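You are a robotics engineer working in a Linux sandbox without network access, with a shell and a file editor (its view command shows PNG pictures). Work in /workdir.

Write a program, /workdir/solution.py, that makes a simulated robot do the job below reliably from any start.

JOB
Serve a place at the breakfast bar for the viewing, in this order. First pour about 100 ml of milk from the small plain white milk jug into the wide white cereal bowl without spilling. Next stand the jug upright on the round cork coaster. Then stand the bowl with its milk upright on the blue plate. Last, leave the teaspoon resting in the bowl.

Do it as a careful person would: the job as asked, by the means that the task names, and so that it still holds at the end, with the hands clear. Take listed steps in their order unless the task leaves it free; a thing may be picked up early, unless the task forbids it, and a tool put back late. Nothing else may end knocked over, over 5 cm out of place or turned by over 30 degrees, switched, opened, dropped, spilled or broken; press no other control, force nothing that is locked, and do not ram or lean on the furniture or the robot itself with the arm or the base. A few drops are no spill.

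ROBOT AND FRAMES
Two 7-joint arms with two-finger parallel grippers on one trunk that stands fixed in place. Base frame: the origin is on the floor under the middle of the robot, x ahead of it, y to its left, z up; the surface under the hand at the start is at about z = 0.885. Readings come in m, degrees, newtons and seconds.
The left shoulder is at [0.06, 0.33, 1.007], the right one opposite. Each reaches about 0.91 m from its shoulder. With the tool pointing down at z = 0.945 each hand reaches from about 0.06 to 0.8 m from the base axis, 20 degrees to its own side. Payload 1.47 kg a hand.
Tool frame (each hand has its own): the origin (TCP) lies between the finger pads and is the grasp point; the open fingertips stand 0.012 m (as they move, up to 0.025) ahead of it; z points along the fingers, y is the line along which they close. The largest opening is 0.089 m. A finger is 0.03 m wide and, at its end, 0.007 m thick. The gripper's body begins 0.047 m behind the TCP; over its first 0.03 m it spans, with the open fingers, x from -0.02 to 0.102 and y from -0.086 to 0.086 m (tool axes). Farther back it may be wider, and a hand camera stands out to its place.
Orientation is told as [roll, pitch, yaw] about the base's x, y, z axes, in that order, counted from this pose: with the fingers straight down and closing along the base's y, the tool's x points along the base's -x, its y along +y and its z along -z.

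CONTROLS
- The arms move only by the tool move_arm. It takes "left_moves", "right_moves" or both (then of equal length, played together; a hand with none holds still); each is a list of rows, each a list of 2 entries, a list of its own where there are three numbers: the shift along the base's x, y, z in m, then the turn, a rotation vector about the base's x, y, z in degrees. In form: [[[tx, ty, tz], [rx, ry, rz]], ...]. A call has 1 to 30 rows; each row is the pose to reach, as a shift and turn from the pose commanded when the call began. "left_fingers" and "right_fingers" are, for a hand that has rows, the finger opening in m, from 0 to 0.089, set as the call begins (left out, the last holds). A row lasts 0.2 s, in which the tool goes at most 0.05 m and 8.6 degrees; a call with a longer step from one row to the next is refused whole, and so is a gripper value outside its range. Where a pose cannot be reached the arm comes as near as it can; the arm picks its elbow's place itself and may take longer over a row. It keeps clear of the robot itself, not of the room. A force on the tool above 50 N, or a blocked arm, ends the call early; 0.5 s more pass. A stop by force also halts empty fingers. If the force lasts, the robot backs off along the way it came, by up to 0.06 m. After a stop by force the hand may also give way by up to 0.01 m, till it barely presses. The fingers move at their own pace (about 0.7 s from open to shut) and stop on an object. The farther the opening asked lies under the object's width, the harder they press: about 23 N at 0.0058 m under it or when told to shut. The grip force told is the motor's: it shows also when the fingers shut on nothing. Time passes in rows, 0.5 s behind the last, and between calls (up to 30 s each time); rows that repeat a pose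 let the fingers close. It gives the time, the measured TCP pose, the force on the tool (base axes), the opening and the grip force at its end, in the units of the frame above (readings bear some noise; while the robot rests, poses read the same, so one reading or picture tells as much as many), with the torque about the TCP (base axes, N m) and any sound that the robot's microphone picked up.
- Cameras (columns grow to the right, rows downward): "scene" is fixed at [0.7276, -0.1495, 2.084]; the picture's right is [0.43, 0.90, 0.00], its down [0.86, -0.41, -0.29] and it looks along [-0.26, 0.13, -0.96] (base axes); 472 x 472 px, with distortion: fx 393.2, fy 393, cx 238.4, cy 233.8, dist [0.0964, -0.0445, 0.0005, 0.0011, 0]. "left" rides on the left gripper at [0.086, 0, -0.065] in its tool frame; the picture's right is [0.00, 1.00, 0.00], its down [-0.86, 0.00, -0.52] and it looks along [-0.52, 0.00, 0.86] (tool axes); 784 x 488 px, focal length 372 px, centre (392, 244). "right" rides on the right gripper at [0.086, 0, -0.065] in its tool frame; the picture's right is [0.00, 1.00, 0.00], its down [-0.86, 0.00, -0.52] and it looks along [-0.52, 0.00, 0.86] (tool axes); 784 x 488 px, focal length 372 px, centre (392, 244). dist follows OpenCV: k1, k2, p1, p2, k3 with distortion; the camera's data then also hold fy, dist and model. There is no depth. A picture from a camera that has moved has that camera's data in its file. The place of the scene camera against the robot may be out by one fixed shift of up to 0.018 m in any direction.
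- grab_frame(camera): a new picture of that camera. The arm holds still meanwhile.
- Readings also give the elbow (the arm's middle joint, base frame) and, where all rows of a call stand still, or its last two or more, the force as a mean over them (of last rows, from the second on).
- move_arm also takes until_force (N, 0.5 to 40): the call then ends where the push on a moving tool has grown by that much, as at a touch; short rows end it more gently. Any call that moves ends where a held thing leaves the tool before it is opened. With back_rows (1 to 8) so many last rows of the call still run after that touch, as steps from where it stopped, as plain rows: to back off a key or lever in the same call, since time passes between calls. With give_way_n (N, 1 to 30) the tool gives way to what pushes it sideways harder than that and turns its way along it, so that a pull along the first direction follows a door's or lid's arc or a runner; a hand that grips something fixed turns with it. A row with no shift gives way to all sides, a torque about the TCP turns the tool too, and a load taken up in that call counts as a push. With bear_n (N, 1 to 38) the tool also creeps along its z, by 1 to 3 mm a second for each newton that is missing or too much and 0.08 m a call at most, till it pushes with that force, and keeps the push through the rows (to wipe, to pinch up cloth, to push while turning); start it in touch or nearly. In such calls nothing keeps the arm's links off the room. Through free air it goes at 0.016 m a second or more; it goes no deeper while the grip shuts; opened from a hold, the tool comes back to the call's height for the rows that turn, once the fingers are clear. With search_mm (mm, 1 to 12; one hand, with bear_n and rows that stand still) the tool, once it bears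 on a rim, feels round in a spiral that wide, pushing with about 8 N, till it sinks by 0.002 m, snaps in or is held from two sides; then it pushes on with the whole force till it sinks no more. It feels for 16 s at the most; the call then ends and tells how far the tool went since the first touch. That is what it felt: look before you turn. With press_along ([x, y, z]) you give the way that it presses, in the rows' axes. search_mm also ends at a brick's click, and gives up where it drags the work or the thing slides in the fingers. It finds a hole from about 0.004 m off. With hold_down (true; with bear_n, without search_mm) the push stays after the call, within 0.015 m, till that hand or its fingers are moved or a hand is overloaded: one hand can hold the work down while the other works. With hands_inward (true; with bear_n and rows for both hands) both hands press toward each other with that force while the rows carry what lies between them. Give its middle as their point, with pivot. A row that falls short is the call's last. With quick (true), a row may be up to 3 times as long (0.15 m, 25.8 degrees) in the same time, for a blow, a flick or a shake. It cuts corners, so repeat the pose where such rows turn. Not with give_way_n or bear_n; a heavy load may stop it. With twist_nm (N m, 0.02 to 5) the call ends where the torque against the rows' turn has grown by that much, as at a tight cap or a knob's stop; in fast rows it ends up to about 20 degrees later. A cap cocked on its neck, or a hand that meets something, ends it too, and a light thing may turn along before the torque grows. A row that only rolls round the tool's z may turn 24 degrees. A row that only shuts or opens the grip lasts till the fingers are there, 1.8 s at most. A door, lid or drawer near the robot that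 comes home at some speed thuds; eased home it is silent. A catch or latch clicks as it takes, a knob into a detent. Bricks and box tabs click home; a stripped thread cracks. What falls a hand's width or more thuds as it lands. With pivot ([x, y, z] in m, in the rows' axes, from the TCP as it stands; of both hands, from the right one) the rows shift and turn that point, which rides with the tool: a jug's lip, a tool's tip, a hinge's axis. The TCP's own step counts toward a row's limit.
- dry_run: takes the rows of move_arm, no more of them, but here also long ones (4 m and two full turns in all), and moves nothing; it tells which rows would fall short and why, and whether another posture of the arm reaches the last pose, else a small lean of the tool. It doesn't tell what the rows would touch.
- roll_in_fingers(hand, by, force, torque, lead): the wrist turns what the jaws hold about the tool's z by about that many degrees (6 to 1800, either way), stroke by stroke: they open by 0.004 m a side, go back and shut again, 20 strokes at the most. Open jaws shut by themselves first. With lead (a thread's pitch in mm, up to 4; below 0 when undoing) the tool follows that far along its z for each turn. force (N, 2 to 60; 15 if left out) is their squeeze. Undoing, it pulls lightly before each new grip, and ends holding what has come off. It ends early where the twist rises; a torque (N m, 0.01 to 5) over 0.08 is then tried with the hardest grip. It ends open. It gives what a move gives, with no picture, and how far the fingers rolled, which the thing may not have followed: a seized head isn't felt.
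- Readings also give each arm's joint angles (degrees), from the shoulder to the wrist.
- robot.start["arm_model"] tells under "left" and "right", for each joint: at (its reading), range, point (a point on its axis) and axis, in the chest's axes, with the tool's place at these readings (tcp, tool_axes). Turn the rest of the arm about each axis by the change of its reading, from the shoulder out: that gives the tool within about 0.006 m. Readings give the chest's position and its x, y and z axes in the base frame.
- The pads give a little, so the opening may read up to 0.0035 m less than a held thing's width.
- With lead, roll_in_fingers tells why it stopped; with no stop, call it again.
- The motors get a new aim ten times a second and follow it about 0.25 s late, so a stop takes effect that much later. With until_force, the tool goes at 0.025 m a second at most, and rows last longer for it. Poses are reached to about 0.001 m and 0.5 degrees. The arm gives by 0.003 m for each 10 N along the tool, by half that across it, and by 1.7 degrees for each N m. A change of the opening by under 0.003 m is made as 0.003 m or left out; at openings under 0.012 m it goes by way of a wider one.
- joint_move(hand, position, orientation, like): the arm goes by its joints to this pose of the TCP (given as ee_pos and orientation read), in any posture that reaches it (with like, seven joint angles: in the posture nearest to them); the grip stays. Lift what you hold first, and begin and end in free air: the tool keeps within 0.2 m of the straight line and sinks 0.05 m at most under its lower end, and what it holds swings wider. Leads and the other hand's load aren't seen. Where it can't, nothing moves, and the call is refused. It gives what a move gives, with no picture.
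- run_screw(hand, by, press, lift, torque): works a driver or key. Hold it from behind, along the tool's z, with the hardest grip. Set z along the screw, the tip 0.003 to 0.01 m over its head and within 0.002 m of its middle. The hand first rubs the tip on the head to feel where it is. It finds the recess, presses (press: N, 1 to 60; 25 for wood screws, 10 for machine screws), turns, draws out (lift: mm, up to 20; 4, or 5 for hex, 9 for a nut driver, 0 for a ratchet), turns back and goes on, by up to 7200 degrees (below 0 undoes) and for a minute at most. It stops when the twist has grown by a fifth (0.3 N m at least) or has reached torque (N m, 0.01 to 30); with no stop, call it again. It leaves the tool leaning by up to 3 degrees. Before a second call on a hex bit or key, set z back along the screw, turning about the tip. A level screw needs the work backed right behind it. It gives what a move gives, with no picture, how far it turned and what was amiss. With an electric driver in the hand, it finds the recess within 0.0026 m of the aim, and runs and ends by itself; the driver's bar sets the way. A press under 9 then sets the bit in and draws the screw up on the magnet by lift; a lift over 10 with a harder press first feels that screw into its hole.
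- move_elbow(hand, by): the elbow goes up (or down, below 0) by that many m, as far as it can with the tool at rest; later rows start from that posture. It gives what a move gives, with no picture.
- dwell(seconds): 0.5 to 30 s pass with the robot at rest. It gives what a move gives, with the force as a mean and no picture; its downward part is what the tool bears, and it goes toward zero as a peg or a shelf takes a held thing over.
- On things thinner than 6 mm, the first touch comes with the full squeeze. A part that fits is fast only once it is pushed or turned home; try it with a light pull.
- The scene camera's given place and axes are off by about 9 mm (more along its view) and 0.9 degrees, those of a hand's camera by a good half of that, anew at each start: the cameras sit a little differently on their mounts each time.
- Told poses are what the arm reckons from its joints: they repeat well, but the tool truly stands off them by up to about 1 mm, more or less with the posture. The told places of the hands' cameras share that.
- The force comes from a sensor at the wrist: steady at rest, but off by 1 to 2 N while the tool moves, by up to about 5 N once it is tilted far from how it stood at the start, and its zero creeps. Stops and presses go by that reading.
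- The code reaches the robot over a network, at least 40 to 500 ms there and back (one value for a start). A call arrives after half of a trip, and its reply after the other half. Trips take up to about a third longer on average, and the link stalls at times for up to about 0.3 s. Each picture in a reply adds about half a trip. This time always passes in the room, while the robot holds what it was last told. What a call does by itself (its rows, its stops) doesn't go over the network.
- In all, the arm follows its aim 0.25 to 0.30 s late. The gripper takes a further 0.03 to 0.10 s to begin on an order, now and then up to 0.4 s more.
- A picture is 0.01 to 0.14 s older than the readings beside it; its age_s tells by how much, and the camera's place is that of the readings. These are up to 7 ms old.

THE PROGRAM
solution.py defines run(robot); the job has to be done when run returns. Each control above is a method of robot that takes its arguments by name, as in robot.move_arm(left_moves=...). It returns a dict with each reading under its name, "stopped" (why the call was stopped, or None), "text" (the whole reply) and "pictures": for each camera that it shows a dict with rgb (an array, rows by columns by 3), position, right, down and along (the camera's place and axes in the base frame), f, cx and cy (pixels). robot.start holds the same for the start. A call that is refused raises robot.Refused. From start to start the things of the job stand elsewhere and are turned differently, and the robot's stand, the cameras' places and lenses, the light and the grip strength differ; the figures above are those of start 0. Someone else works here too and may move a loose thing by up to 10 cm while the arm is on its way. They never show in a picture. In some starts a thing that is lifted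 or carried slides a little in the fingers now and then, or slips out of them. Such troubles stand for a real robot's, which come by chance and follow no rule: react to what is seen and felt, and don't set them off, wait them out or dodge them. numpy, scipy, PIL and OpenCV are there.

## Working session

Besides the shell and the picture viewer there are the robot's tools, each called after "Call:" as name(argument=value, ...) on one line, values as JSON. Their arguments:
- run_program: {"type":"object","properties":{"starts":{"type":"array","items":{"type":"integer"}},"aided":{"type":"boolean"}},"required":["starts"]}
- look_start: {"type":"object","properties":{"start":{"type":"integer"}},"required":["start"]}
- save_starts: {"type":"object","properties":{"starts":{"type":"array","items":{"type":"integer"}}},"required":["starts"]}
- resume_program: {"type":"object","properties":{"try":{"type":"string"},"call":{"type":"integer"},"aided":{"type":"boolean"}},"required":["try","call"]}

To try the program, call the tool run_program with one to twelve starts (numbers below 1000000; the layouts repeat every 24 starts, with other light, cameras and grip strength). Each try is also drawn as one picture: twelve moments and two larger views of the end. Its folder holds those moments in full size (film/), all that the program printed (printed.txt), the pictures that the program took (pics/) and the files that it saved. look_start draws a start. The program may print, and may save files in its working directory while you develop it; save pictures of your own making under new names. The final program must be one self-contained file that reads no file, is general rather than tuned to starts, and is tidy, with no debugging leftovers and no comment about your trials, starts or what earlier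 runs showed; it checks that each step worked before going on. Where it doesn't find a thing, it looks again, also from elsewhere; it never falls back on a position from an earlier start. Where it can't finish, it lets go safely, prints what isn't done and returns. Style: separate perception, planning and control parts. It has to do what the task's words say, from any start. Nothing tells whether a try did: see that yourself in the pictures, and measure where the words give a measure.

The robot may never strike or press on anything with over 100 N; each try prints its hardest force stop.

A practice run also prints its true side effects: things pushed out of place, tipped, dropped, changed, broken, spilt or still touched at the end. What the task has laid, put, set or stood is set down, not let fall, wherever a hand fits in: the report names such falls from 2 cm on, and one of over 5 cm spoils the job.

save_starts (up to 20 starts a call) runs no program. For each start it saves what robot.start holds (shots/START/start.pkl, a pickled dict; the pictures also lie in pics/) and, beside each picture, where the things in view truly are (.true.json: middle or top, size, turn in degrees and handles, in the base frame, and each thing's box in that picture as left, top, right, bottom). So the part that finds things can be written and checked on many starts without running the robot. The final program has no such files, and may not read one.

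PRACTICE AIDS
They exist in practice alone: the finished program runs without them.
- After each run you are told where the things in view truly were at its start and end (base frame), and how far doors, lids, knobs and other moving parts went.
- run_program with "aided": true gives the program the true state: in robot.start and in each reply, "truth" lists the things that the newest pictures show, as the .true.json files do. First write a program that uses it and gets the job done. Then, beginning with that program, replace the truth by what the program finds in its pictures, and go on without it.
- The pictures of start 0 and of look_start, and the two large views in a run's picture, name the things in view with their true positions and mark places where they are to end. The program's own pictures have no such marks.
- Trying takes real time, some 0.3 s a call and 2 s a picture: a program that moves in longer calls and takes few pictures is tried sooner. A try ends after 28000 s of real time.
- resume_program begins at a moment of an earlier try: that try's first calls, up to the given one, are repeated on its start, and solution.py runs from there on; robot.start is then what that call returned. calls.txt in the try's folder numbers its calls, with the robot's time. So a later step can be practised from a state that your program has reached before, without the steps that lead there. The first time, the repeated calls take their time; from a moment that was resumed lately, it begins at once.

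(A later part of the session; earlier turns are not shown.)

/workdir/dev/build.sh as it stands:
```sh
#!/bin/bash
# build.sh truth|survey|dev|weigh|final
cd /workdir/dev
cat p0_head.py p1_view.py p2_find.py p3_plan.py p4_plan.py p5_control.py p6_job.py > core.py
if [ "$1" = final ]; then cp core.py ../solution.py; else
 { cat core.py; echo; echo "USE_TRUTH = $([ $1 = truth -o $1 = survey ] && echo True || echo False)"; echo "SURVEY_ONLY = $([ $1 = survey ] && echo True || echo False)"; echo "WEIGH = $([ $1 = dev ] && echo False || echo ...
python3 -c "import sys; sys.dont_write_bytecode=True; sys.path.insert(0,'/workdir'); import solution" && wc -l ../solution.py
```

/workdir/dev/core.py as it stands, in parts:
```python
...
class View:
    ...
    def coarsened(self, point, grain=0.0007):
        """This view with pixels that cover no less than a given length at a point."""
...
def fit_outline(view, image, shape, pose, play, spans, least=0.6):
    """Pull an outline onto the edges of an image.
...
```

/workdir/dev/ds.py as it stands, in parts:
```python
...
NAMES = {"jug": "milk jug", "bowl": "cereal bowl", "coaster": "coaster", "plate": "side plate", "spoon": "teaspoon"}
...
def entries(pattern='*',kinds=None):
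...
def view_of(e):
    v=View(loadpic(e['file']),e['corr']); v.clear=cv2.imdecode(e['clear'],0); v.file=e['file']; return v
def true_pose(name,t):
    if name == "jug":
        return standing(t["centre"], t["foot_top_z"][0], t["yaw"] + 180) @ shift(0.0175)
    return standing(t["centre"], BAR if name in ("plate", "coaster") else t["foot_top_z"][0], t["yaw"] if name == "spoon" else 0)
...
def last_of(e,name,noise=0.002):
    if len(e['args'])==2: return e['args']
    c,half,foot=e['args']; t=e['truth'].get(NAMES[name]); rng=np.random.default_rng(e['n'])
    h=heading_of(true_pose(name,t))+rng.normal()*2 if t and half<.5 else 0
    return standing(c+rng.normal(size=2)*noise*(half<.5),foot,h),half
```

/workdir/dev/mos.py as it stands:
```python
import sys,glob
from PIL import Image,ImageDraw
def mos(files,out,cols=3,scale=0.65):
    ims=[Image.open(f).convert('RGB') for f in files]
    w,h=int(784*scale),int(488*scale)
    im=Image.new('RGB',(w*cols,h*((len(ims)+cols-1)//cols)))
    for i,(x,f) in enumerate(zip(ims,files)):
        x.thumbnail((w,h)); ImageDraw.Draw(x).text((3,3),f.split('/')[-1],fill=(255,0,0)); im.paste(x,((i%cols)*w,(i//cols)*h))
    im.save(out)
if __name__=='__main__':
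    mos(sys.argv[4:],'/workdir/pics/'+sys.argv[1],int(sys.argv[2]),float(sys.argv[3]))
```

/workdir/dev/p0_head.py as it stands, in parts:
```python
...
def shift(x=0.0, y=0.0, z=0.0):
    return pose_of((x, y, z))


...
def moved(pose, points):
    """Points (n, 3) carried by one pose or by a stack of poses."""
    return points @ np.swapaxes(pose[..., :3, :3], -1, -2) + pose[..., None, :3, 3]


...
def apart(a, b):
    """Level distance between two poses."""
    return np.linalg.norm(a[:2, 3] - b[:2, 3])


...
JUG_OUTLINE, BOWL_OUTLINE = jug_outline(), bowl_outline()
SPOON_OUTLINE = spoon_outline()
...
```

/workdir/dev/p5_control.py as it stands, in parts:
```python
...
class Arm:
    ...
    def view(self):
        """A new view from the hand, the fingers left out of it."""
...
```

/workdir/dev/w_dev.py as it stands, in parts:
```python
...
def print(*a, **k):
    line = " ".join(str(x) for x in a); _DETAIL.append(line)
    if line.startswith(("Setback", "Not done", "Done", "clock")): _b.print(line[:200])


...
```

```bash
cd /workdir/dev; ./build.sh dev
```

```text
1703 ../solution.py
```

Call:
run_program(starts=[56,57,58,52], aided=true)

```text
start 56: the program ran to its end; ended at 1321 s after 948 calls; force stops 0; side effects: none; picture: runs/018_start56/film.png
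truly, at the start (base frame, m): milk jug middle [0.746, 0.066, 0.935], turned 141.0 degrees; cereal bowl middle [0.469, -0.216, 0.919], turned -123.0 degrees; coaster middle [0.745, -0.103, 0.888], turned -25.0 degrees; side plate middle [0.35, 0.065, 0.903], turned -90.0 degrees; teaspoon middle [0.225, 0.471, 0.892], turned 104.0 degrees; washing-up liquid pump middle [0.588, 0.83, 1.043], slid to -0.0 (shut 0.0, open 0.013); tap lever middle [0.64, 0.645, 0.966], turned to 0.0 degrees (shut 0.0, open 50.0); washing-up liquid bottle middle [0.575, 0.83, 0.946], turned -90.0 degrees; teacup middle [0.595, 0.51, 0.92], turned 110.0 degrees; round place mat middle [0.35, 0.755, 0.887], turned -90.0 degrees; plug middle [0.678, 0.81, 0.901], turned 90.0 degrees; teapot lid middle [0.71, 0.403, 0.992], turned -90.0 degrees; tea bag middle [0.731, 0.545, 0.894]; teapot middle [0.71, 0.405, 0.936], turned -90.0 degrees; tea tray middle [0.66, 0.405, 0.893], turned -90.0 degrees; dinner plate middle [0.35, 0.065, 0.899], turned -90.0 degrees
truly, at the end (base frame, m): milk jug middle [0.746, 0.066, 0.935], turned 141.0 degrees; cereal bowl middle [0.469, -0.216, 0.919], turned -123.0 degrees; coaster middle [0.745, -0.103, 0.888], turned -25.0 degrees; side plate middle [0.35, 0.065, 0.903], turned -90.0 degrees; teaspoon middle [0.225, 0.471, 0.892], turned 104.0 degrees
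truly, parts that move: washing-up liquid pump slides from 0 (shut) to 13 (open) mm: -0 at the start, -0 to -0 on the way, -0 at the end; tap lever turns from 0 (shut) to 50 (open) degrees: 0 at the start, 0 to 0 on the way, 0 at the end
Setback: can't get hold of the jug
Setback: can't get hold of the jug
Setback: can't get hold of the jug
Setback: can't get hold of the jug
Setback: can't get hold of the jug
Setback: can't get hold of the jug
Not done: pour the milk into the bowl
Not done: stand the jug on the coaster
Not done: stand the bowl on the plate
Not done: leave the spoon in the bowl
jug@8:miss0.40 jug@12:miss0.39 jug@16:miss0.38 jug@20:miss0.39 jug@24:miss0.43 jug@28:miss0.41 jug@32:miss0.39 jug@36:miss0.41 jug@40:miss0.39 jug@44:miss0.41 jug@48:miss0.41 jug@52:miss0.39 jug@56:miss0.39 jug@60:miss0.38 jug@64:miss0.42 jug@68:miss0.37 jug@72:miss0.39 jug@76:miss0.41 jug@80:miss0.39 jug@84:miss0.39 jug@88:miss0.41 jug@92:miss0.38 jug@96:miss0.42 jug@100:miss0.41 jug@104:miss0.39 jug@108:miss0.39 jug@112:miss0.39 jug@116:miss0.37 jug@120:miss0.38 jug@124:miss0.39 jug@128:miss0.39 jug@132:miss0.41 jug@136:miss0.41 jug@140:miss0.39 jug@144:miss0.43 jug@148:miss0.39 jug@152:miss0.41 jug@156:miss0.39 jug@160:miss0.41 jug@164:miss0.41 jug@168:miss0.41 jug@172:miss0.41 jug@176:miss0.41 jug@180:miss0.42 jug@184:miss0.39 jug@188:miss0.39 jug@192:miss0.39 jug@196:miss0.43 jug@200:miss0.39 jug@204:miss0.42 jug@208:miss0.39 jug@212:miss0.42 jug@216:miss0.39 jug@220:miss0.39 jug@224:miss0.39 jug@228:miss0.39 jug@232:miss0.42 jug@236:miss0.39 jug@240:miss0.39 jug@244:miss0.38 jug@248:miss0.39 jug@252:miss0.41 jug@256:miss0.43 jug@260:miss0.39 jug@264:miss0.38 jug@268:miss0.39 jug@272:miss0.39 jug@276:miss0.41 jug@280:miss0.38 jug@284:miss0.39 jug@288:miss0.39 jug@292:miss0.41
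clock 1320.9 calls 948 pics 292 cpu 333

start 57: the program ran to its end; ended at 220 s after 115 calls; force stops 0; side effects: none; picture: runs/018_start57/film.png
truly, at the start (base frame, m): milk jug middle [0.742, 0.047, 0.935], turned -180.0 degrees; cereal bowl middle [0.364, -0.442, 0.919], turned -31.0 degrees; coaster middle [0.857, -0.149, 0.888], turned -82.0 degrees; side plate middle [0.35, -0.035, 0.903], turned -90.0 degrees; teaspoon middle [0.387, 0.292, 0.892], turned 158.0 degrees; dinner plate middle [0.35, -0.035, 0.899], turned -90.0 degrees; round place mat middle [0.35, -0.035, 0.886], turned -90.0 degrees; teacup middle [0.595, 0.2, 0.92], turned -110.0 degrees
truly, at the end (base frame, m): milk jug middle [0.835, -0.15, 0.941], turned -179.0 degrees; cereal bowl middle [0.349, -0.033, 0.932], turned 29.0 degrees; coaster middle [0.857, -0.149, 0.888], turned -82.0 degrees; side plate middle [0.35, -0.035, 0.903], turned -90.0 degrees; teaspoon middle [0.373, -0.057, 0.946], turned 135.0 degrees
truly, parts that move: tap lever turns from 0 (shut) to 50 (open) degrees: 0 at the start, 0 to 0 on the way, 0 at the end
Done, with about 111 ml of milk in the bowl
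ml0/0.07 w-3 ml0/0.07 w34 ml48/0.78 w51 ml111/0.82 gap-spoon7.5>8.1 streak0.39
clock 220.5 calls 115 pics 26 cpu 32

start 58: the program ran to its end; ended at 1435 s after 953 calls; force stops 0; side effects: none; picture: runs/018_start58/film.png
truly, at the start (base frame, m): milk jug middle [0.848, -0.151, 0.935], turned -66.0 degrees; cereal bowl middle [0.336, -0.338, 0.919], turned 130.0 degrees; coaster middle [0.791, 0.001, 0.888], turned -92.0 degrees; side plate middle [0.4, 0.065, 0.903], turned -90.0 degrees; teaspoon middle [0.427, 0.317, 0.892], turned -107.0 degrees; dinner plate middle [0.4, 0.065, 0.899], turned -90.0 degrees; round place mat middle [0.4, 0.065, 0.886], turned -90.0 degrees
truly, at the end (base frame, m): milk jug middle [0.671, -0.118, 0.935], turned -89.0 degrees; cereal bowl middle [0.336, -0.338, 0.919], turned 130.0 degrees; coaster middle [0.791, 0.001, 0.888], turned -92.0 degrees; side plate middle [0.4, 0.065, 0.903], turned -90.0 degrees; teaspoon middle [0.427, 0.317, 0.892], turned -107.0 degrees
Setback: can't get hold of the jug
Setback: can't get hold of the jug
Setback: can't get hold of the jug
Setback: can't get hold of the jug
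Setback: can't get hold of the jug
Setback: can't get hold of the jug
Not done: pour the milk into the bowl
Not done: stand the jug on the coaster
Not done: stand the bowl on the plate
Not done: leave the spoon in the bowl
jug@12:miss0.29 jug@16:miss0.27 jug@20:miss0.27 jug@24:miss0.33 jug@28:miss0.29 jug@32:miss0.29 jug@36:miss0.28 jug@40:miss0.29 jug@44:miss0.28 jug@48:miss0.27 jug@52:miss0.28 jug@56:miss0.27 jug@60:miss0.30 jug@64:miss0.28 jug@68:miss0.30 jug@72:miss0.30 jug@76:miss0.26 jug@80:miss0.27 jug@84:miss0.29 jug@88:miss0.28 jug@92:miss0.26 jug@96:miss0.27 jug@100:miss0.26 jug@104:miss0.30 jug@108:miss0.28 jug@112:miss0.29 jug@116:miss0.30 jug@120:miss0.30 jug@124:miss0.26 jug@128:miss0.27 jug@132:miss0.31 jug@136:miss0.26 jug@140:miss0.28 jug@144:miss0.29 jug@148:miss0.32 jug@152:miss0.29 jug@156:miss0.30 jug@160:miss0.29 jug@164:miss0.30 jug@168:miss0.30 jug@172:miss0.29 jug@176:miss0.26 jug@180:miss0.29 jug@184:miss0.29 jug@188:miss0.26 jug@192:miss0.27 jug@196:miss0.29 jug@200:miss0.31 jug@204:miss0.30 jug@208:miss0.30 jug@212:miss0.29 jug@216:miss0.30 jug@220:miss0.26 jug@224:miss0.28 jug@228:miss0.28 jug@232:miss0.29 jug@236:miss0.28 jug@240:miss0.30 jug@244:miss0.28 jug@248:miss0.30 jug@252:miss0.29 jug@256:miss0.28 jug@260:miss0.30 jug@264:miss0.29 jug@268:miss0.30 jug@272:miss0.29 jug@276:miss0.30 jug@280:miss0.29 jug@284:miss0.28 jug@288:miss0.31 jug@292:miss0.29
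clock 1435.0 calls 953 pics 292 cpu 359

start 52: the program ran to its end; ended at 1257 s after 807 calls; force stops 0; side effects: none; picture: runs/018_start52/film.png
truly, at the start (base frame, m): milk jug middle [0.934, -0.22, 0.935], turned 41.0 degrees; cereal bowl middle [0.327, -0.018, 0.919], turned -178.0 degrees; coaster middle [0.636, -0.266, 0.888], turned -64.0 degrees; side plate middle [0.647, 0.152, 0.903], turned -135.0 degrees; teaspoon middle [0.74, 0.46, 0.892], turned -170.0 degrees
truly, at the end (base frame, m): milk jug middle [0.681, -0.105, 0.935], turned 120.0 degrees; cereal bowl middle [0.327, -0.018, 0.919], turned -178.0 degrees; coaster middle [0.636, -0.266, 0.888], turned -64.0 degrees; side plate middle [0.647, 0.152, 0.903], turned -135.0 degrees; teaspoon middle [0.74, 0.46, 0.892], turned -170.0 degrees
Setback: stopped in row 9 (right hand): the held thing left the tool; the commanded pose is now the measured one
Setback: can't get hold of the jug
Setback: can't get hold of the jug
Setback: can't get hold of the jug
Setback: can't get hold of the jug
Setback: can't get hold of the jug
Not done: pour the milk into the bowl
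Not done: stand the jug on the coaster
Not done: stand the bowl on the plate
Not done: leave the spoon in the bowl
jug@9:moved63 jug@17:miss0.37 jug@21:miss0.37 jug@25:miss0.37 jug@29:miss0.41 jug@33:miss0.37 jug@37:miss0.38 jug@41:miss0.41 jug@45:miss0.34 jug@49:miss0.40 jug@53:miss0.41 jug@57:miss0.39 jug@61:miss0.40 jug@65:miss0.40 jug@69:miss0.40 jug@73:miss0.37 jug@77:miss0.42 jug@81:miss0.40 jug@85:miss0.44 jug@89:miss0.42 jug@93:miss0.38 jug@97:miss0.42 jug@101:miss0.39 jug@105:miss0.39 jug@109:miss0.36 jug@113:miss0.33 jug@117:miss0.36 jug@121:miss0.38 jug@125:miss0.41 jug@129:miss0.39 jug@133:miss0.39 jug@137:miss0.41 jug@141:miss0.39 jug@145:miss0.38 jug@149:miss0.38 jug@153:miss0.41 jug@157:miss0.39 jug@161:miss0.36 jug@165:miss0.40 jug@169:miss0.38 jug@173:miss0.37 jug@177:miss0.33 jug@181:miss0.37 jug@185:miss0.36 jug@189:miss0.43 jug@193:miss0.39 jug@197:miss0.35 jug@201:miss0.37 jug@205:miss0.42 jug@209:miss0.33 jug@213:miss0.37 jug@217:miss0.40 jug@221:miss0.39 jug@225:miss0.38 jug@229:miss0.41 jug@233:miss0.37 jug@237:miss0.35 jug@241:miss0.39 jug@245:miss0.40
clock 1257.0 calls 807 pics 245 cpu 299
```

```bash
cd /workdir; head -30 runs/018_start56/detail.txt; cat runs/018_start57/detail.txt; head -40 runs/018_start52/detail.txt; ls runs/018_start56/pics | head -20
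```

```text
   [10] pic1 jug:  (0.7592,0.0608,0.885) h-38 s0.89 d182 err [-0.4  5.9  0.1] 1
   [10] pic3 jug:  (0.7609,0.0582,0.885) h-39 s0.81 d185 err [1.3 3.2 0.1] 0
   [10] pic3 bowl:  (0.4695,-0.2134,0.885) h0 s0.92 d386 err [0.5 2.6 0.1] 0
   [10] pic4 bowl:  (0.4700,-0.2139,0.885) h0 s0.85 d386 err [1.  2.1 0.1] 0
   [10] pic1 coaster:  (0.7458,-0.0946,0.885) h0 s1.00 d285 err [0.8 8.4 0. ] 0
   [10] pic3 coaster:  (0.7448,-0.1009,0.885) h0 s1.00 d290 err [-0.2  2.1  0. ] 0
   [10] pic2 plate:  (0.3495,0.0684,0.885) h0 s0.77 d263 err [-0.5  3.4  0. ] 0
   [10] pic4 plate:  (0.3504,0.0699,0.885) h0 s0.99 d262 err [0.4 4.9 0. ] 0
   [10] pic2 spoon:  (0.2194,0.4765,0.885) h106 s0.64 d501 err [-5.6  5.5  0. ] 2
   map 66 717
[10] t=20 PLAN jug left pitch 50 skew 30 goal (0.5515,-0.1314,0.968) h-135
   [14] pic5 jug:  (0.7599,0.0581,0.885) h-38 s0.85 d3 err [0.3 3.1 0.4] 1
   [16] pic6 jug:  (0.7599,0.0575,0.886) h-39 s0.88 d1 err [0.3 2.5 0.8] 0
   [19] pic7 jug:  (0.7611,0.0575,0.886) h-40 s0.96 d1 err [1.5 2.5 0.8] -1
   [21] pic8 jug: MISS (0.7620,0.0573,0.886) h-42 s0.40 d1 err [2.4 2.3 0.7] -3
[22] t=53 PLAN jug left pitch 50 skew 30 goal (0.5515,-0.1314,0.968) h-135
   [27] pic9 jug:  (0.7598,0.0585,0.886) h-38 s0.85 d2 err [0.2 3.5 1.1] 1
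   [29] pic10 jug:  (0.7606,0.0579,0.886) h-40 s0.89 d1 err [1.  2.9 1.2] -1
   [32] pic11 jug:  (0.7612,0.0575,0.886) h-40 s0.97 d1 err [1.6 2.5 1.1] -1
   [34] pic12 jug: MISS (0.7617,0.0577,0.886) h-40 s0.39 d1 err [2.1 2.7 1.1] -1
[35] t=71 PLAN jug left pitch 50 skew 30 goal (0.5515,-0.1314,0.968) h-135
   [40] pic13 jug:  (0.7596,0.0583,0.886) h-38 s0.86 d2 err [-0.   3.3  1.3] 1
   [42] pic14 jug:  (0.7605,0.0580,0.886) h-40 s0.89 d1 err [0.9 3.  1.4] -1
   [45] pic15 jug:  (0.7609,0.0570,0.886) h-38 s0.97 d1 err [1.3 2.  1.4] 1
   [47] pic16 jug: MISS (0.7612,0.0573,0.886) h-40 s0.38 d0 err [1.6 2.3 1.4] -1
[48] t=90 PLAN jug left pitch 50 skew 30 goal (0.5515,-0.1314,0.968) h-135
   [53] pic17 jug:  (0.7595,0.0578,0.887) h-38 s0.85 d2 err [-0.1  2.8  1.6] 1
   [55] pic18 jug:  (0.7599,0.0573,0.887) h-39 s0.90 d1 err [0.3 2.3 1.6] -0
   [58] pic19 jug:  (0.7607,0.0571,0.886) h-40 s0.97 d1 err [1.1 2.1 1.4] -1
   [60] pic20 jug: MISS (0.7612,0.0573,0.886) h-40 s0.39 d1 err [1.6 2.3 1.3] -1
   [10] pic1 jug:  (0.7575,0.0454,0.885) h0 s0.81 d189 err [-2.  -1.6  0.1] 0
   [10] pic3 jug:  (0.7571,0.0468,0.885) h-0 s0.88 d188 err [-2.4 -0.2  0.1] -0
   [10] pic4 bowl:  (0.3632,-0.4421,0.885) h0 s0.88 d638 err [-0.8 -0.1  0.2] 0
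   [10] pic1 coaster:  (0.8529,-0.1486,0.885) h0 s1.00 d391 err [-4.1  0.4  0. ] 0
   [10] pic3 coaster:  (0.8530,-0.1489,0.885) h0 s1.00 d392 err [-4.   0.1  0. ] 0
   [10] pic2 plate:  (0.3481,-0.0372,0.885) h0 s0.98 d314 err [-1.9 -2.2  0. ] 0
   [10] pic3 plate:  (0.3462,-0.0351,0.885) h0 s0.78 d314 err [-3.8 -0.1  0. ] 0
   [10] pic4 plate:  (0.3469,-0.0351,0.885) h0 s0.99 d314 err [-3.1 -0.1  0. ] 0
   [10] pic1 spoon:  (0.3837,0.2911,0.885) h158 s0.80 d258 err [-3.3 -0.9  0. ] 0
   [10] pic2 spoon:  (0.3835,0.2914,0.885) h158 s0.64 d259 err [-3.5 -0.6  0. ] 0
   map 137 416
[10] t=21 PLAN jug right pitch 50 skew 15 goal (0.3332,-0.3300,0.968) h-75
   [13] pic5 jug:  (0.7586,0.0477,0.885) h1 s0.88 d2 err [-0.9  0.7  0.3] 1
   [15] pic6 jug:  (0.7586,0.0475,0.886) h0 s0.89 d0 err [-0.9  0.5  0.8] 0
   [18] pic7 jug:  (0.7594,0.0482,0.886) h-0 s0.94 d1 err [-0.1  1.2  1.3] -0
   [20] pic8 jug:  (0.7601,0.0484,0.887) h-1 s0.62 d1 err [0.6 1.4 1.6] -1
   [21] shut gap 0.0687 force 27.7 F [1.2, 0.4, 2.1] z 0.9580
   [22] way 0.64/0.57 foot mm [92 76 28 25 25 28 28 28 28 36 93 83]
   pic9 held jug tilt 1/0 off [-1.  0. -2.] gap 0.0687
   [26] pic9 bowl:  (0.3628,-0.4412,0.885) h0 s0.85 d1 err [-1.2  0.8  0.3] 0
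   pic9 MILK None [0.0115 0.0708]
   [32] TIP to rest 150 weighed -3
   pic10 held jug tilt 0/0 off [-1.  0. -2.] gap 0.0687
   [33] pic10 bowl:  (0.3625,-0.4412,0.885) h0 s0.85 d0 err [-1.5  0.8  0.4] 0
   pic10 MILK None [0.0115 0.0722]
   [39] TIP to rest 90 weighed 34
   pic11 held jug tilt 0/0 off [-1. -0. -2.] gap 0.0687
   [40] pic11 bowl:  (0.3626,-0.4410,0.885) h0 s0.85 d0 err [-1.4  1.   0.4] 0
   pic11 MILK 48.10311910265925 [0.019  0.7763]
   [46] TIP to rest 38 weighed 51
   pic12 held jug tilt 0/0 off [-1. -0. -2.] gap 0.0687
   [47] pic12 bowl:  (0.3627,-0.4410,0.885) h0 s0.85 d0 err [-1.3  1.   0.3] 0
   pic12 MILK 111.44336565687541 [0.028  0.8193]
[47] t=106 PLAN jug right pitch 50 skew 16 goal (0.8530,-0.1489,0.891) h0
   [47] way 0.52/0.44 foot mm [93 34 28 28 25 25 25 25 31 31 31 31]
   pic13 held jug tilt 0/0 off [-2. -1. -2.] gap 0.0687
   [51] pic13 coaster:  (0.8546,-0.1490,0.885) h0 s1.00 d2 err [-2.4  0.   0. ] 0
   [51] way 0.11/0.11 foot mm [31 31 31 31 31 31 31 31 31 31 31 31]
   [54] release jug dz 1.7 gap 0.0687
   [58] pic14 jug:  (0.8530,-0.1502,0.891) h0 s0.87 d2 err [ 0.5 -0.5  0.1] -1
   [58] pic14 coaster:  (0.8575,-0.1492,0.885) h0 s0.75 d3 err [ 0.5 -0.2  0. ] 0
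[58] t=130 PLAN bowl right pitch 70 skew 45 goal (0.3469,-0.0351,0.898) h60
   [62] pic15 bowl:  (0.3619,-0.4424,0.885) h0 s0.76 d2 err [-2.1 -0.4  0.2] 0
   [64] pic16 bowl:  (0.3629,-0.4433,0.885) h0 s0.72 d1 err [-1.1 -1.3  0.1] 0
   [68] pic17 bowl:  (0.3606,-0.4455,0.886) h0 s0.73 d3 err [-3.4 -3.5  1.1] 0
   [70] pic18 bowl:  (0.3610,-0.4452,0.886) h0 s0.60 d1 err [-3.  -3.2  1. ] 0
   [71] shut gap 0.0128 force 28.0 F [1.4, 1.3, 2.0] z 0.9474
   [72] way 0.44/0.40 foot mm [26 25 25 25 28 40 53 53 53 53 53 38]
   pic19 held bowl tilt 1/0 off [-0.  1. -2.] gap 0.0125
   [76] pic19 plate:  (0.3496,-0.0350,0.885) h0 s0.80 d3 err [-0.4  0.   0. ] 0
   [78] release bowl dz 1.8 gap 0.0125
   [83] pic20 bowl:  (0.3484,-0.0340,0.898) h0 s0.90 d2 err [-0.6 -1.   0. ] 0
   [83] pic20 plate:  (0.3487,-0.0350,0.885) h0 s0.99 d1 err [-1.3 -0.   0. ] 0
[83] t=167 PLAN spoon left pitch 90 skew 180 goal (0.3740,-0.0597,0.942) h135
   [89] pic21 spoon:  (0.3860,0.2923,0.885) h158 s0.77 d3 err [-1.   0.3  0. ] -0
   [91] pic22 spoon:  (0.3839,0.2932,0.885) h158 s0.67 d2 err [-3.1  1.2  0. ] 0
   [95] pic23 spoon:  (0.3828,0.2942,0.885) h158 s0.65 d1 err [-4.2  2.2  0. ] -0
   [97] pic24 spoon:  (0.3874,0.2921,0.885) h158 s0.62 d5 err [0.4 0.1 0. ] 0
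   [99] shut gap 0.0075 force 28.1 F [-0.6, -0.5, -0.5] z 0.9124
   [100] way 0.40/0.35 foot mm [ 47  28  25  25  31  60  94 106 106 106 107 131]
   [103] GAP ('spoon', 0.0075) -> 0.0081
   pic25 held spoon tilt 0/0 off [ 0. -0. -0.] gap 0.0081
   [104] pic25 bowl:  (0.3492,-0.0345,0.899) h0 s0.69 d1 err [ 0.2 -1.5  0.7] 0
   [107] release spoon dz 0.2 gap 0.0075
   [114] pic26 bowl:  (0.3479,-0.0328,0.899) h0 s0.93 d2 err [-1.1  0.2  1.2] 0
   pic26 spoon in bowl 0.3914337
Done, with about 111 ml of milk in the bowl
clock 220.5 calls 115 pics 26 cpu 32
   [10] pic3 jug:  (0.9166,-0.2285,0.885) h-140 s0.84 d494 err [-4.1  3.   0. ] -1
   [10] pic2 bowl:  (0.3271,-0.0166,0.885) h0 s0.87 d320 err [0.1 1.4 0. ] 0
   [10] pic4 bowl:  (0.3237,-0.0160,0.885) h0 s0.89 d322 err [-3.3  2.   0.2] 0
   [10] pic1 coaster:  (0.6366,-0.2603,0.885) h0 s1.00 d412 err [0.6 5.7 0. ] 0
   [10] pic3 coaster:  (0.6330,-0.2630,0.885) h0 s1.00 d414 err [-3.  3.  0.] 0
   [10] pic1 plate:  (0.6478,0.1542,0.885) h0 s0.99 d48 err [0.8 2.2 0. ] 0
   [10] pic3 plate:  (0.6431,0.1559,0.885) h0 s0.98 d44 err [-3.9  3.9  0. ] 0
   [10] pic1 spoon:  (0.7396,0.4641,0.885) h-172 s0.60 d344 err [-0.4  4.1  0. ] -2
   map 36 780
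[10] t=21 PLAN jug right pitch 33 skew 150 stop (0.6900,-0.1200,0.885) h-60
   [13] pic5 jug:  (0.9194,-0.2309,0.885) h-138 s0.79 d4 err [-1.4  0.6  0.3] 1
   [15] pic6 jug:  (0.9197,-0.2311,0.886) h-138 s0.82 d0 err [-1.1  0.4  0.6] 1
   [18] pic7 jug:  (0.9204,-0.2314,0.886) h-138 s0.81 d1 err [-0.4  0.1  0.6] 1
   [20] pic8 jug:  (0.9202,-0.2314,0.886) h-139 s0.70 d0 err [-0.6  0.1  0.9] 0
   [21] shut gap 0.0615 force 28.1 F [-0.4, 0.4, 0.0] z 0.9842
   [22] way 0.26/0.25 foot mm [25 25 25 25 25 25 25 25 25 25 25 25]
   STOPPED stopped in row 9 (right hand): the held thing left the tool; the commanded pose is now the measured one
Setback: stopped in row 9 (right hand): the held thing left the tool; the commanded pose is now the measured one
[28] t=67 PLAN jug right pitch 43 skew 150 stop (0.6900,-0.1200,0.885) h-60
   [32] pic9 jug:  (0.8671,-0.2044,0.885) h-110 s0.79 d63 err [-3.2 -0.9  0.2] -1
[32] t=75 PLAN jug right pitch 43 skew 150 stop (0.6900,-0.1200,0.885) h-60
   [36] pic10 jug:  (0.8671,-0.2043,0.885) h-107 s0.74 d0 err [-3.2 -0.7  0.4] 2
   [38] pic11 jug:  (0.8693,-0.2039,0.886) h-108 s0.74 d2 err [-1.  -0.4  0.5] 1
   [41] pic12 jug:  (0.8691,-0.2036,0.886) h-109 s0.80 d0 err [-1.2 -0.1  1. ] -0
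   [43] pic13 jug:  (0.8698,-0.2035,0.886) h-109 s0.77 d1 err [-0.5  0.   1. ] -0
   [44] shut gap 0.0615 force 28.6 F [-0.3, 0.0, 0.2] z 0.9848
   [45] way 0.20/0.19 foot mm [26 25 25 25 25 25 25 25 25 25 25 25]
   [48] release jug dz 1.3 gap 0.0615
[51] t=112 PLAN jug right pitch 58 skew 15 goal (0.2116,-0.0461,0.968) h15
   [55] pic14 jug:  (0.6906,-0.1196,0.885) h-60 s0.86 d1 err [0.9 0.5 0.2] 0
   [57] pic15 jug:  (0.6915,-0.1200,0.885) h-60 s0.86 d1 err [1.7 0.2 0.5] -0
   [60] pic16 jug:  (0.6916,-0.1208,0.886) h-60 s0.94 d1 err [ 1.9 -0.6  0.7] -0
   [62] pic17 jug: MISS (0.6917,-0.1210,0.886) h-61 s0.37 d0 err [ 1.9 -0.8  0.9] -1
[63] t=135 PLAN jug right pitch 58 skew 15 goal (0.2116,-0.0461,0.968) h15
   [68] pic18 jug:  (0.6908,-0.1193,0.886) h-60 s0.86 d2 err [1.  0.9 1. ] 0
   [70] pic19 jug:  (0.6912,-0.1200,0.886) h-60 s0.86 d1 err [1.4 0.1 1.1] -0
   [73] pic20 jug:  (0.6919,-0.1207,0.886) h-60 s0.94 d1 err [ 2.2 -0.6  1. ] -0
   [75] pic21 jug: MISS (0.6919,-0.1213,0.886) h-61 s0.37 d1 err [ 2.2 -1.2  1.1] -1
[76] t=154 PLAN jug right pitch 58 skew 15 goal (0.2116,-0.0461,0.968) h15
   [81] pic22 jug:  (0.6906,-0.1194,0.886) h-60 s0.84 d2 err [0.9 0.7 1.3] 0
000_left.json
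000_left.png
000_right.json
000_right.png
000_scene.json
000_scene.png
004_left.json
004_left.png
006_left.json
006_left.png
010_right.json
010_right.png
013_right.json
013_right.png
019_left.json
019_left.png
021_left.json
021_left.png
025_left.json
025_left.png
```

```bash
cd /workdir; ls runs/018_start56/pics/*.png | sed -n 4,14p; ls runs/018_start57/pics/*.png | tr '\n' ' '; A=($(ls runs/018_start56/pics/*.png | sed -n 10,11p)); B=($(ls runs/018_start57/pics/*.png | sed -n 11,16p)); C=($(ls runs/018_start58/pics/*.png | sed -n 15,15p)); python3 dev/mos.py a.png 3 0.65 ${A[@]} ${C[@]} ${B[@]}
```

```text
runs/018_start56/pics/004_left.png
runs/018_start56/pics/006_left.png
runs/018_start56/pics/010_right.png
runs/018_start56/pics/013_right.png
runs/018_start56/pics/019_left.png
runs/018_start56/pics/021_left.png
runs/018_start56/pics/025_left.png
runs/018_start56/pics/027_left.png
runs/018_start56/pics/035_left.png
runs/018_start56/pics/037_left.png
runs/018_start56/pics/041_left.png
runs/018_start57/pics/000_left.png runs/018_start57/pics/000_right.png runs/018_start57/pics/000_scene.png runs/018_start57/pics/004_left.png runs/018_start57/pics/006_left.png runs/018_start57/pics/010_right.png runs/018_start57/pics/013_right.png runs/018_start57/pics/017_right.png runs/018_start57/pics/019_right.png runs/018_start57/pics/023_right.png runs/018_start57/pics/025_right.png runs/018_start57/pics/034_right.png runs/018_start57/pics/042_right.png runs/018_start57/pics/052_right.png runs/018_start57/pics/061_right.png runs/018_start57/pics/067_right.png runs/018_start57/pics/075_right.png runs/018_start57/pics/080_right.png runs/018_start57/pics/082_right.png runs/018_start57/pics/087_right.png runs/018_start57/pics/089_right.png runs/018_start57/pics/096_right.png runs/018_start57/pics/104_right.png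 runs/018_start57/pics/111_left.png runs/018_start57/pics/113_left.png runs/018_start57/pics/118_left.png runs/018_start57/pics/120_left.png runs/018_start57/pics/128_left.png runs/018_start57/pics/140_left.png 
```

View /workdir/pics/a.png

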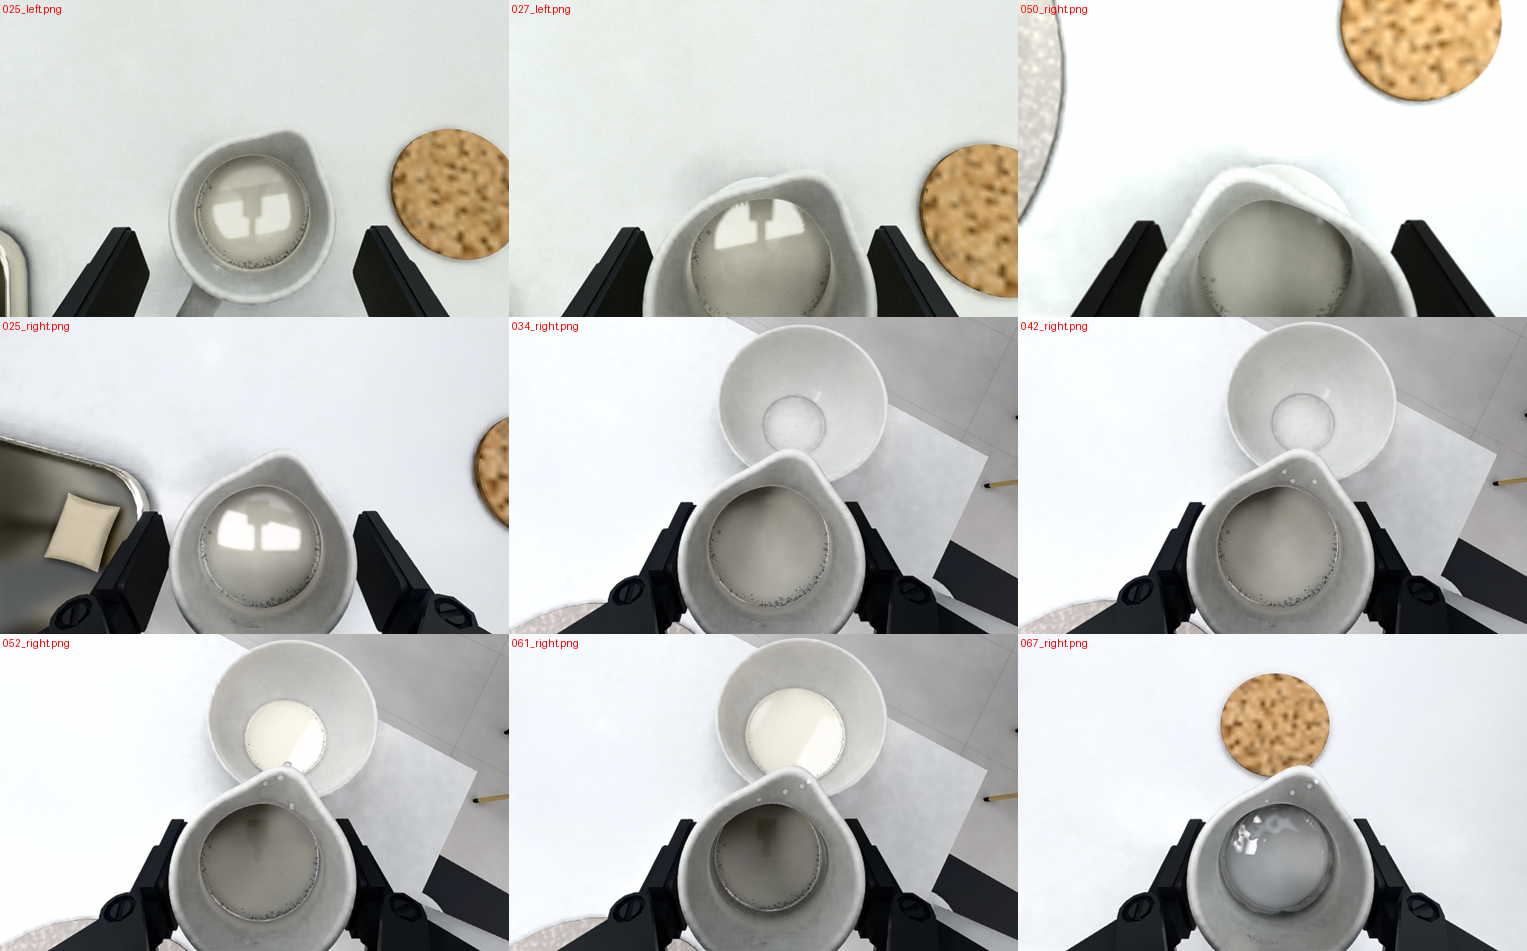

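```bash
cd /workdir/dev; cat ds.py; cat t_false.py; ls ../runs; sed -n 1,200p ../runs/018_start57/calls.txt | cut -c1-110 | sed -n 95,104p
```

```text
import glob,pickle,os,sys,time,json
import numpy as np,cv2
from util import loadpic
NAMES = {"jug": "milk jug", "bowl": "cereal bowl", "coaster": "coaster", "plate": "side plate", "spoon": "teaspoon"}
def load_core():
    g={}
    exec(''.join(open(f'/workdir/dev/{p}.py').read() for p in ['p0_head','p1_view','p2_find','p3_plan','p4_plan']),g); return g
globals().update(load_core())
np.set_printoptions(precision=4,suppress=True,linewidth=170)
def pics(run):
    return [x for x in sorted(glob.glob(run+'/pics/*.png'),key=lambda p:int(os.path.basename(p).split('_')[0])) if '/000_' not in x]
def entries(pattern='*',kinds=None):
    for run in sorted(glob.glob('/workdir/runs/'+pattern)):
        if not os.path.exists(run+'/log.pkl'): continue
        P=pics(run)
        for e in pickle.load(open(run+'/log.pkl','rb')):
            if kinds and e['kind'] not in kinds: continue
            e['run']=run; e['name']=os.path.basename(run)
            if 'n' in e:
                if e['n']>len(P): continue
                e['file']=P[e['n']-1]
            yield e
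def view_of(e):
    v=View(loadpic(e['file']),e['corr']); v.clear=cv2.imdecode(e['clear'],0); v.file=e['file']; return v
def true_pose(name,t):
    if name == "jug":
        return standing(t["centre"], t["foot_top_z"][0], t["yaw"] + 180) @ shift(0.0175)
    return standing(t["centre"], BAR if name in ("plate", "coaster") else t["foot_top_z"][0], t["yaw"] if name == "spoon" else 0)
def draw(v,items,file=None):
    im=cv2.cvtColor(loadpic(v.file)['rgb'],cv2.COLOR_RGB2BGR).copy()
    im[v.clear==0]=im[v.clear==0]//2+np.array([40,0,0],np.uint8)
    for pts,col in items:
        for p in v.pixels(pts): cv2.circle(im,(int(round(p[0]*8)),int(round(p[1]*8))),8,col,-1,cv2.LINE_AA,3)
    return im
def sheet(ims,out,cols=3,scale=0.65):
    ims=[cv2.resize(i,None,fx=scale,fy=scale,interpolation=cv2.INTER_AREA) for i in ims]
    h=max(i.shape[0] for i in ims); w=max(i.shape[1] for i in ims)
    S=np.zeros((h*((len(ims)+cols-1)//cols),w*cols,3),np.uint8)
    for k,i in enumerate(ims):
        if i.ndim==2: i=cv2.cvtColor(i,cv2.COLOR_GRAY2BGR)
        S[k//cols*h:k//cols*h+i.shape[0],k%cols*w:k%cols*w+i.shape[1]]=i
    cv2.imwrite('/workdir/pics/'+out,S)
def crop(v,c,half,pts=(),size=240,stretch=True,text=''):
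    im=cv2.cvtColor(loadpic(v.file)['rgb'],cv2.COLOR_RGB2BGR)
    p=v.pixels(c); r=half/v.grain(c); k=size/2/r
    M=np.array([[k,0,size/2-k*p[0]],[0,k,size/2-k*p[1]]]); o=cv2.warpAffine(im,M,(size,size),flags=cv2.INTER_CUBIC)
    if stretch:
        m=cv2.warpAffine(v.clear,M,(size,size))>0; lo,hi=np.percentile(o[m],[10,99]) if m.any() else (0,255); o=np.clip((o-lo*.9)*255/(hi-lo*.9),0,255).astype(np.uint8).copy()
    for P,col in pts:
        for q in (v.pixels(P) if P.shape[1]==3 else P)@M[:,:2].T+M[:,2]: cv2.circle(o,tuple(np.round(q).astype(int)),0,col,-1)
    cv2.putText(o,text,(2,12),0,.42,(0,0,255),1)
    return o

def last_of(e,name,noise=0.002):
    if len(e['args'])==2: return e['args']
    c,half,foot=e['args']; t=e['truth'].get(NAMES[name]); rng=np.random.default_rng(e['n'])
    h=heading_of(true_pose(name,t))+rng.normal()*2 if t and half<.5 else 0
    return standing(c+rng.normal(size=2)*noise*(half<.5),foot,h),half
from ds import *
name=sys.argv[1]; R=pickle.load(open(f'/tmp/find_{name}.pkl','rb'))
O={'jug':JUG_OUTLINE,'bowl':BOWL_OUTLINE,'spoon':SPOON_OUTLINE,'plate':PLATE_OUTLINE,'coaster':COASTER_OUTLINE}[name]
ims=[]
for o in sorted(R,key=lambda o:-o['false'])[:int(sys.argv[2])]:
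    e=[x for x in entries(o['name'],[name]) if x['n']==o['n']][-1]; v=view_of(e); P=o['fpose']
    px=projected(v,O,P)[0]
    ims.append(crop(v,P[:3,3]+(0,0,O.points[:,2].max()),.11,[(px+d,(0,0,255)) for d in ((0,0),(.4,0),(0,.4))],size=300,stretch=False,text=f"{o['name'][4:]}:{o['n']} {o['false']:.2f}"))
sheet(ims,'a.png',6,1)
003_start2
004_start12
005_start9
006_start9
007_start9
008_start48
008_start51
009_start48
009_start49
009_start50
009_start52
009_start54
009_start55
010_start10
010_start11
010_start12
010_start13
010_start14
010_start15
010_start8
010_start9
011_start52
011_start54
011_start56
011_start57
011_start58
011_start59
012_start58
013_start58
014_start58
015_start58
016_start58
017_start52
018_start52
018_start56
018_start57
018_start58
95 185.2 s grab_frame
96 188.0 s move_arm
97 188.1 s grab_frame
98 189.7 s move_arm
99 191.5 s move_arm
100 193.1 s move_arm
101 193.2 s dry_run
102 197.1 s move_arm
103 200.8 s move_arm
104 200.9 s grab_frame
```

```bash
cd /workdir/dev; cat > t_stay.py <<'EOF'
from ds import *
O={'jug':JUG_OUTLINE,'bowl':BOWL_OUTLINE,'spoon':SPOON_OUTLINE}
def stay(view,name,pose,gain):
    near=view.coarsened(moved(pose,O[name].points).mean(axis=0),0.001)
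    return fit_outline(near,gain*near.light,O[name],pose,[0.003,0.003,0,0,0,3],(4,2.5,1.5),0.25)
rng=np.random.default_rng(0)
for name,gain in (('jug',.5),('bowl',1),('spoon',.3)):
    pos=[];neg=[];cnt={}
    for e in entries('01[018]*',[name]):
        last,half=last_of(e,name); t=e['truth'].get(NAMES[name])
        if half>.5 or not t: continue
        T=true_pose(name,t); v=view_of(e)
        if apart(T,last)>.01 or v.camera[2,3]-T[2,3]>{'jug':.21,'bowl':.15,'spoon':.11}[name]: continue
        cnt[e['name']]=cnt.get(e['name'],0)+1
        if cnt[e['name']]>6: continue
        r=stay(v,name,last,gain); pos.append((r.score,apart(r.pose,T)*1000))
        for k in range(6):
            a=rng.uniform(0,6.3); d=rng.uniform(.02,.1)
            neg.append((stay(v,name,shift(d*np.cos(a),d*np.sin(a))@last,gain).score,d))
    pos=np.array(pos);neg=np.array(neg)
    print(name,len(pos),'pos',np.percentile(pos[:,0],[0,5,25,50]),'err',np.percentile(pos[:,1],[50,95,100]),'neg',np.percentile(neg[:,0],[50,90,97,100]))
EOF
python3 t_stay.py
```

```text
jug 41 pos [0.7099 0.7723 0.8615 0.9443] err [1.1926 3.179  3.3983] neg [-0.044   0.0466  0.1439  0.6315]
bowl 5 pos [0.6354 0.6401 0.6588 0.6905] err [4.453  4.9087 5.0214] neg [-0.0877  0.1998  0.2418  0.3466]
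spoon 5 pos [0.7211 0.7241 0.7362 0.7563] err [2.0265 3.0496 3.2898] neg [0.0032 0.297  0.385  0.462 ]
```

```bash
cd /workdir/runs; grep -n -A22 "PLAN spoon" 011_start54/detail.txt | head -60; grep -n -A12 "PLAN spoon" 008_start51/printed.txt | head -30
```

```text
73:[130] t=273 PLAN spoon left pitch 90 skew 180 goal (0.5352,0.0942,0.943) h150
74-   [136] pic30 spoon:  (0.5280,0.5787,0.885) h-20 s0.78 d5 err [ 0.  -3.3  0. ] -0
75-   [138] pic31 spoon:  (0.5280,0.5793,0.885) h-20 s0.79 d1 err [-0.  -2.7  0. ] 0
76-   [142] pic32 spoon:  (0.5282,0.5795,0.885) h-20 s0.76 d0 err [ 0.2 -2.5  0. ] 0
77-   [144] pic33 spoon:  (0.5277,0.5804,0.885) h-20 s0.62 d1 err [-0.3 -1.6  0. ] -0
78-   [147] shut gap 0.0079 force 28.3 F [0.1, -0.2, -0.6] z 0.9116
79-   WEIGHT up spoon 0.32 gap 0.0079
80-   carry foot height 0.107
81-   DRY left hand would fall short: row 12 (row 12: joint 7 at its end (1 is at the shoulder); short by 0.018 m and 138.0 degrees; another posture of the arm reaches the last pose)
82-Setback: the left arm can't reach [0.55 0.09 1.04]
83:[153] t=318 PLAN spoon left pitch 90 skew -135 goal (0.5400,0.1123,0.943) h180
84-   carry foot height 0.107
85-   [158] pic35 bowl:  (0.5026,0.1134,0.899) h0 s0.63 d2 err [-0.4  1.4  0.9] 0
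86-   [162] release spoon dz -1.0 gap 0.0079
87-   WEIGHT down spoon 0.23
88-   [170] pic36 bowl:  (0.5014,0.1145,0.898) h0 s0.89 d2 err [-1.6  2.5  0.3] 0
89-   pic36 spoon in bowl 0.6794898
90-Done, with about 107 ml of milk in the bowl
91-clock 357.8 calls 171 pics 36 cpu 39
78:[119] t=183 PLAN spoon left pitch 90 skew 180 goal (0.4736,-0.0046,0.942) h135
79-   [125] pic25 spoon: (0.3170,0.3530,0.885) h80 s1.00 d0 
80-   [127] pic26 spoon: (0.3170,0.3530,0.885) h80 s1.00 d0 
81-   [133] shut gap 0.0000 force 20.4 F [-0.5, 0.0, 0.1] z 0.9148
82-Setback: the spoon isn't in the fingers
83:[138] t=213 PLAN spoon left pitch 90 skew 180 goal (0.4736,-0.0046,0.942) h135
84-   [144] pic27 spoon: (0.3440,0.3030,0.885) h73 s1.00 d57 
85:[144] t=217 PLAN spoon left pitch 90 skew 180 goal (0.4736,-0.0046,0.942) h135
86-   [150] pic28 spoon: (0.3440,0.3030,0.885) h73 s1.00 d0 
87-   [152] pic29 spoon: (0.3440,0.3030,0.885) h73 s1.00 d0 
88-   [158] shut gap 0.0080 force 24.9 F [-0.5, -0.1, 0.2] z 0.9121
89-   pic30 grip spoon change [-0. -0.  0.] [-0. -0. -0.] tilt 0 z 0.911 (4, [0.91, 0.926])
90-   WEIGHT up spoon 0.65 gap 0.008
91-   carry foot height 0.106
92-   pic31 grip spoon change [-0. -0.  0.] [-0. -0. -0.] tilt 0 z 1.016 (4, [1.015, 1.031])
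93-   [166] pic31 bowl: (0.4480,0.0210,0.898) h0 s1.00 d0 
94-   [170] release spoon dz -0.2 gap 0.008
95-   WEIGHT down spoon 0.41
96-   [176] pic32 bowl: (0.4480,0.0210,0.898) h0 s1.00 d0 
97-   pic32 spoon in bowl True
```

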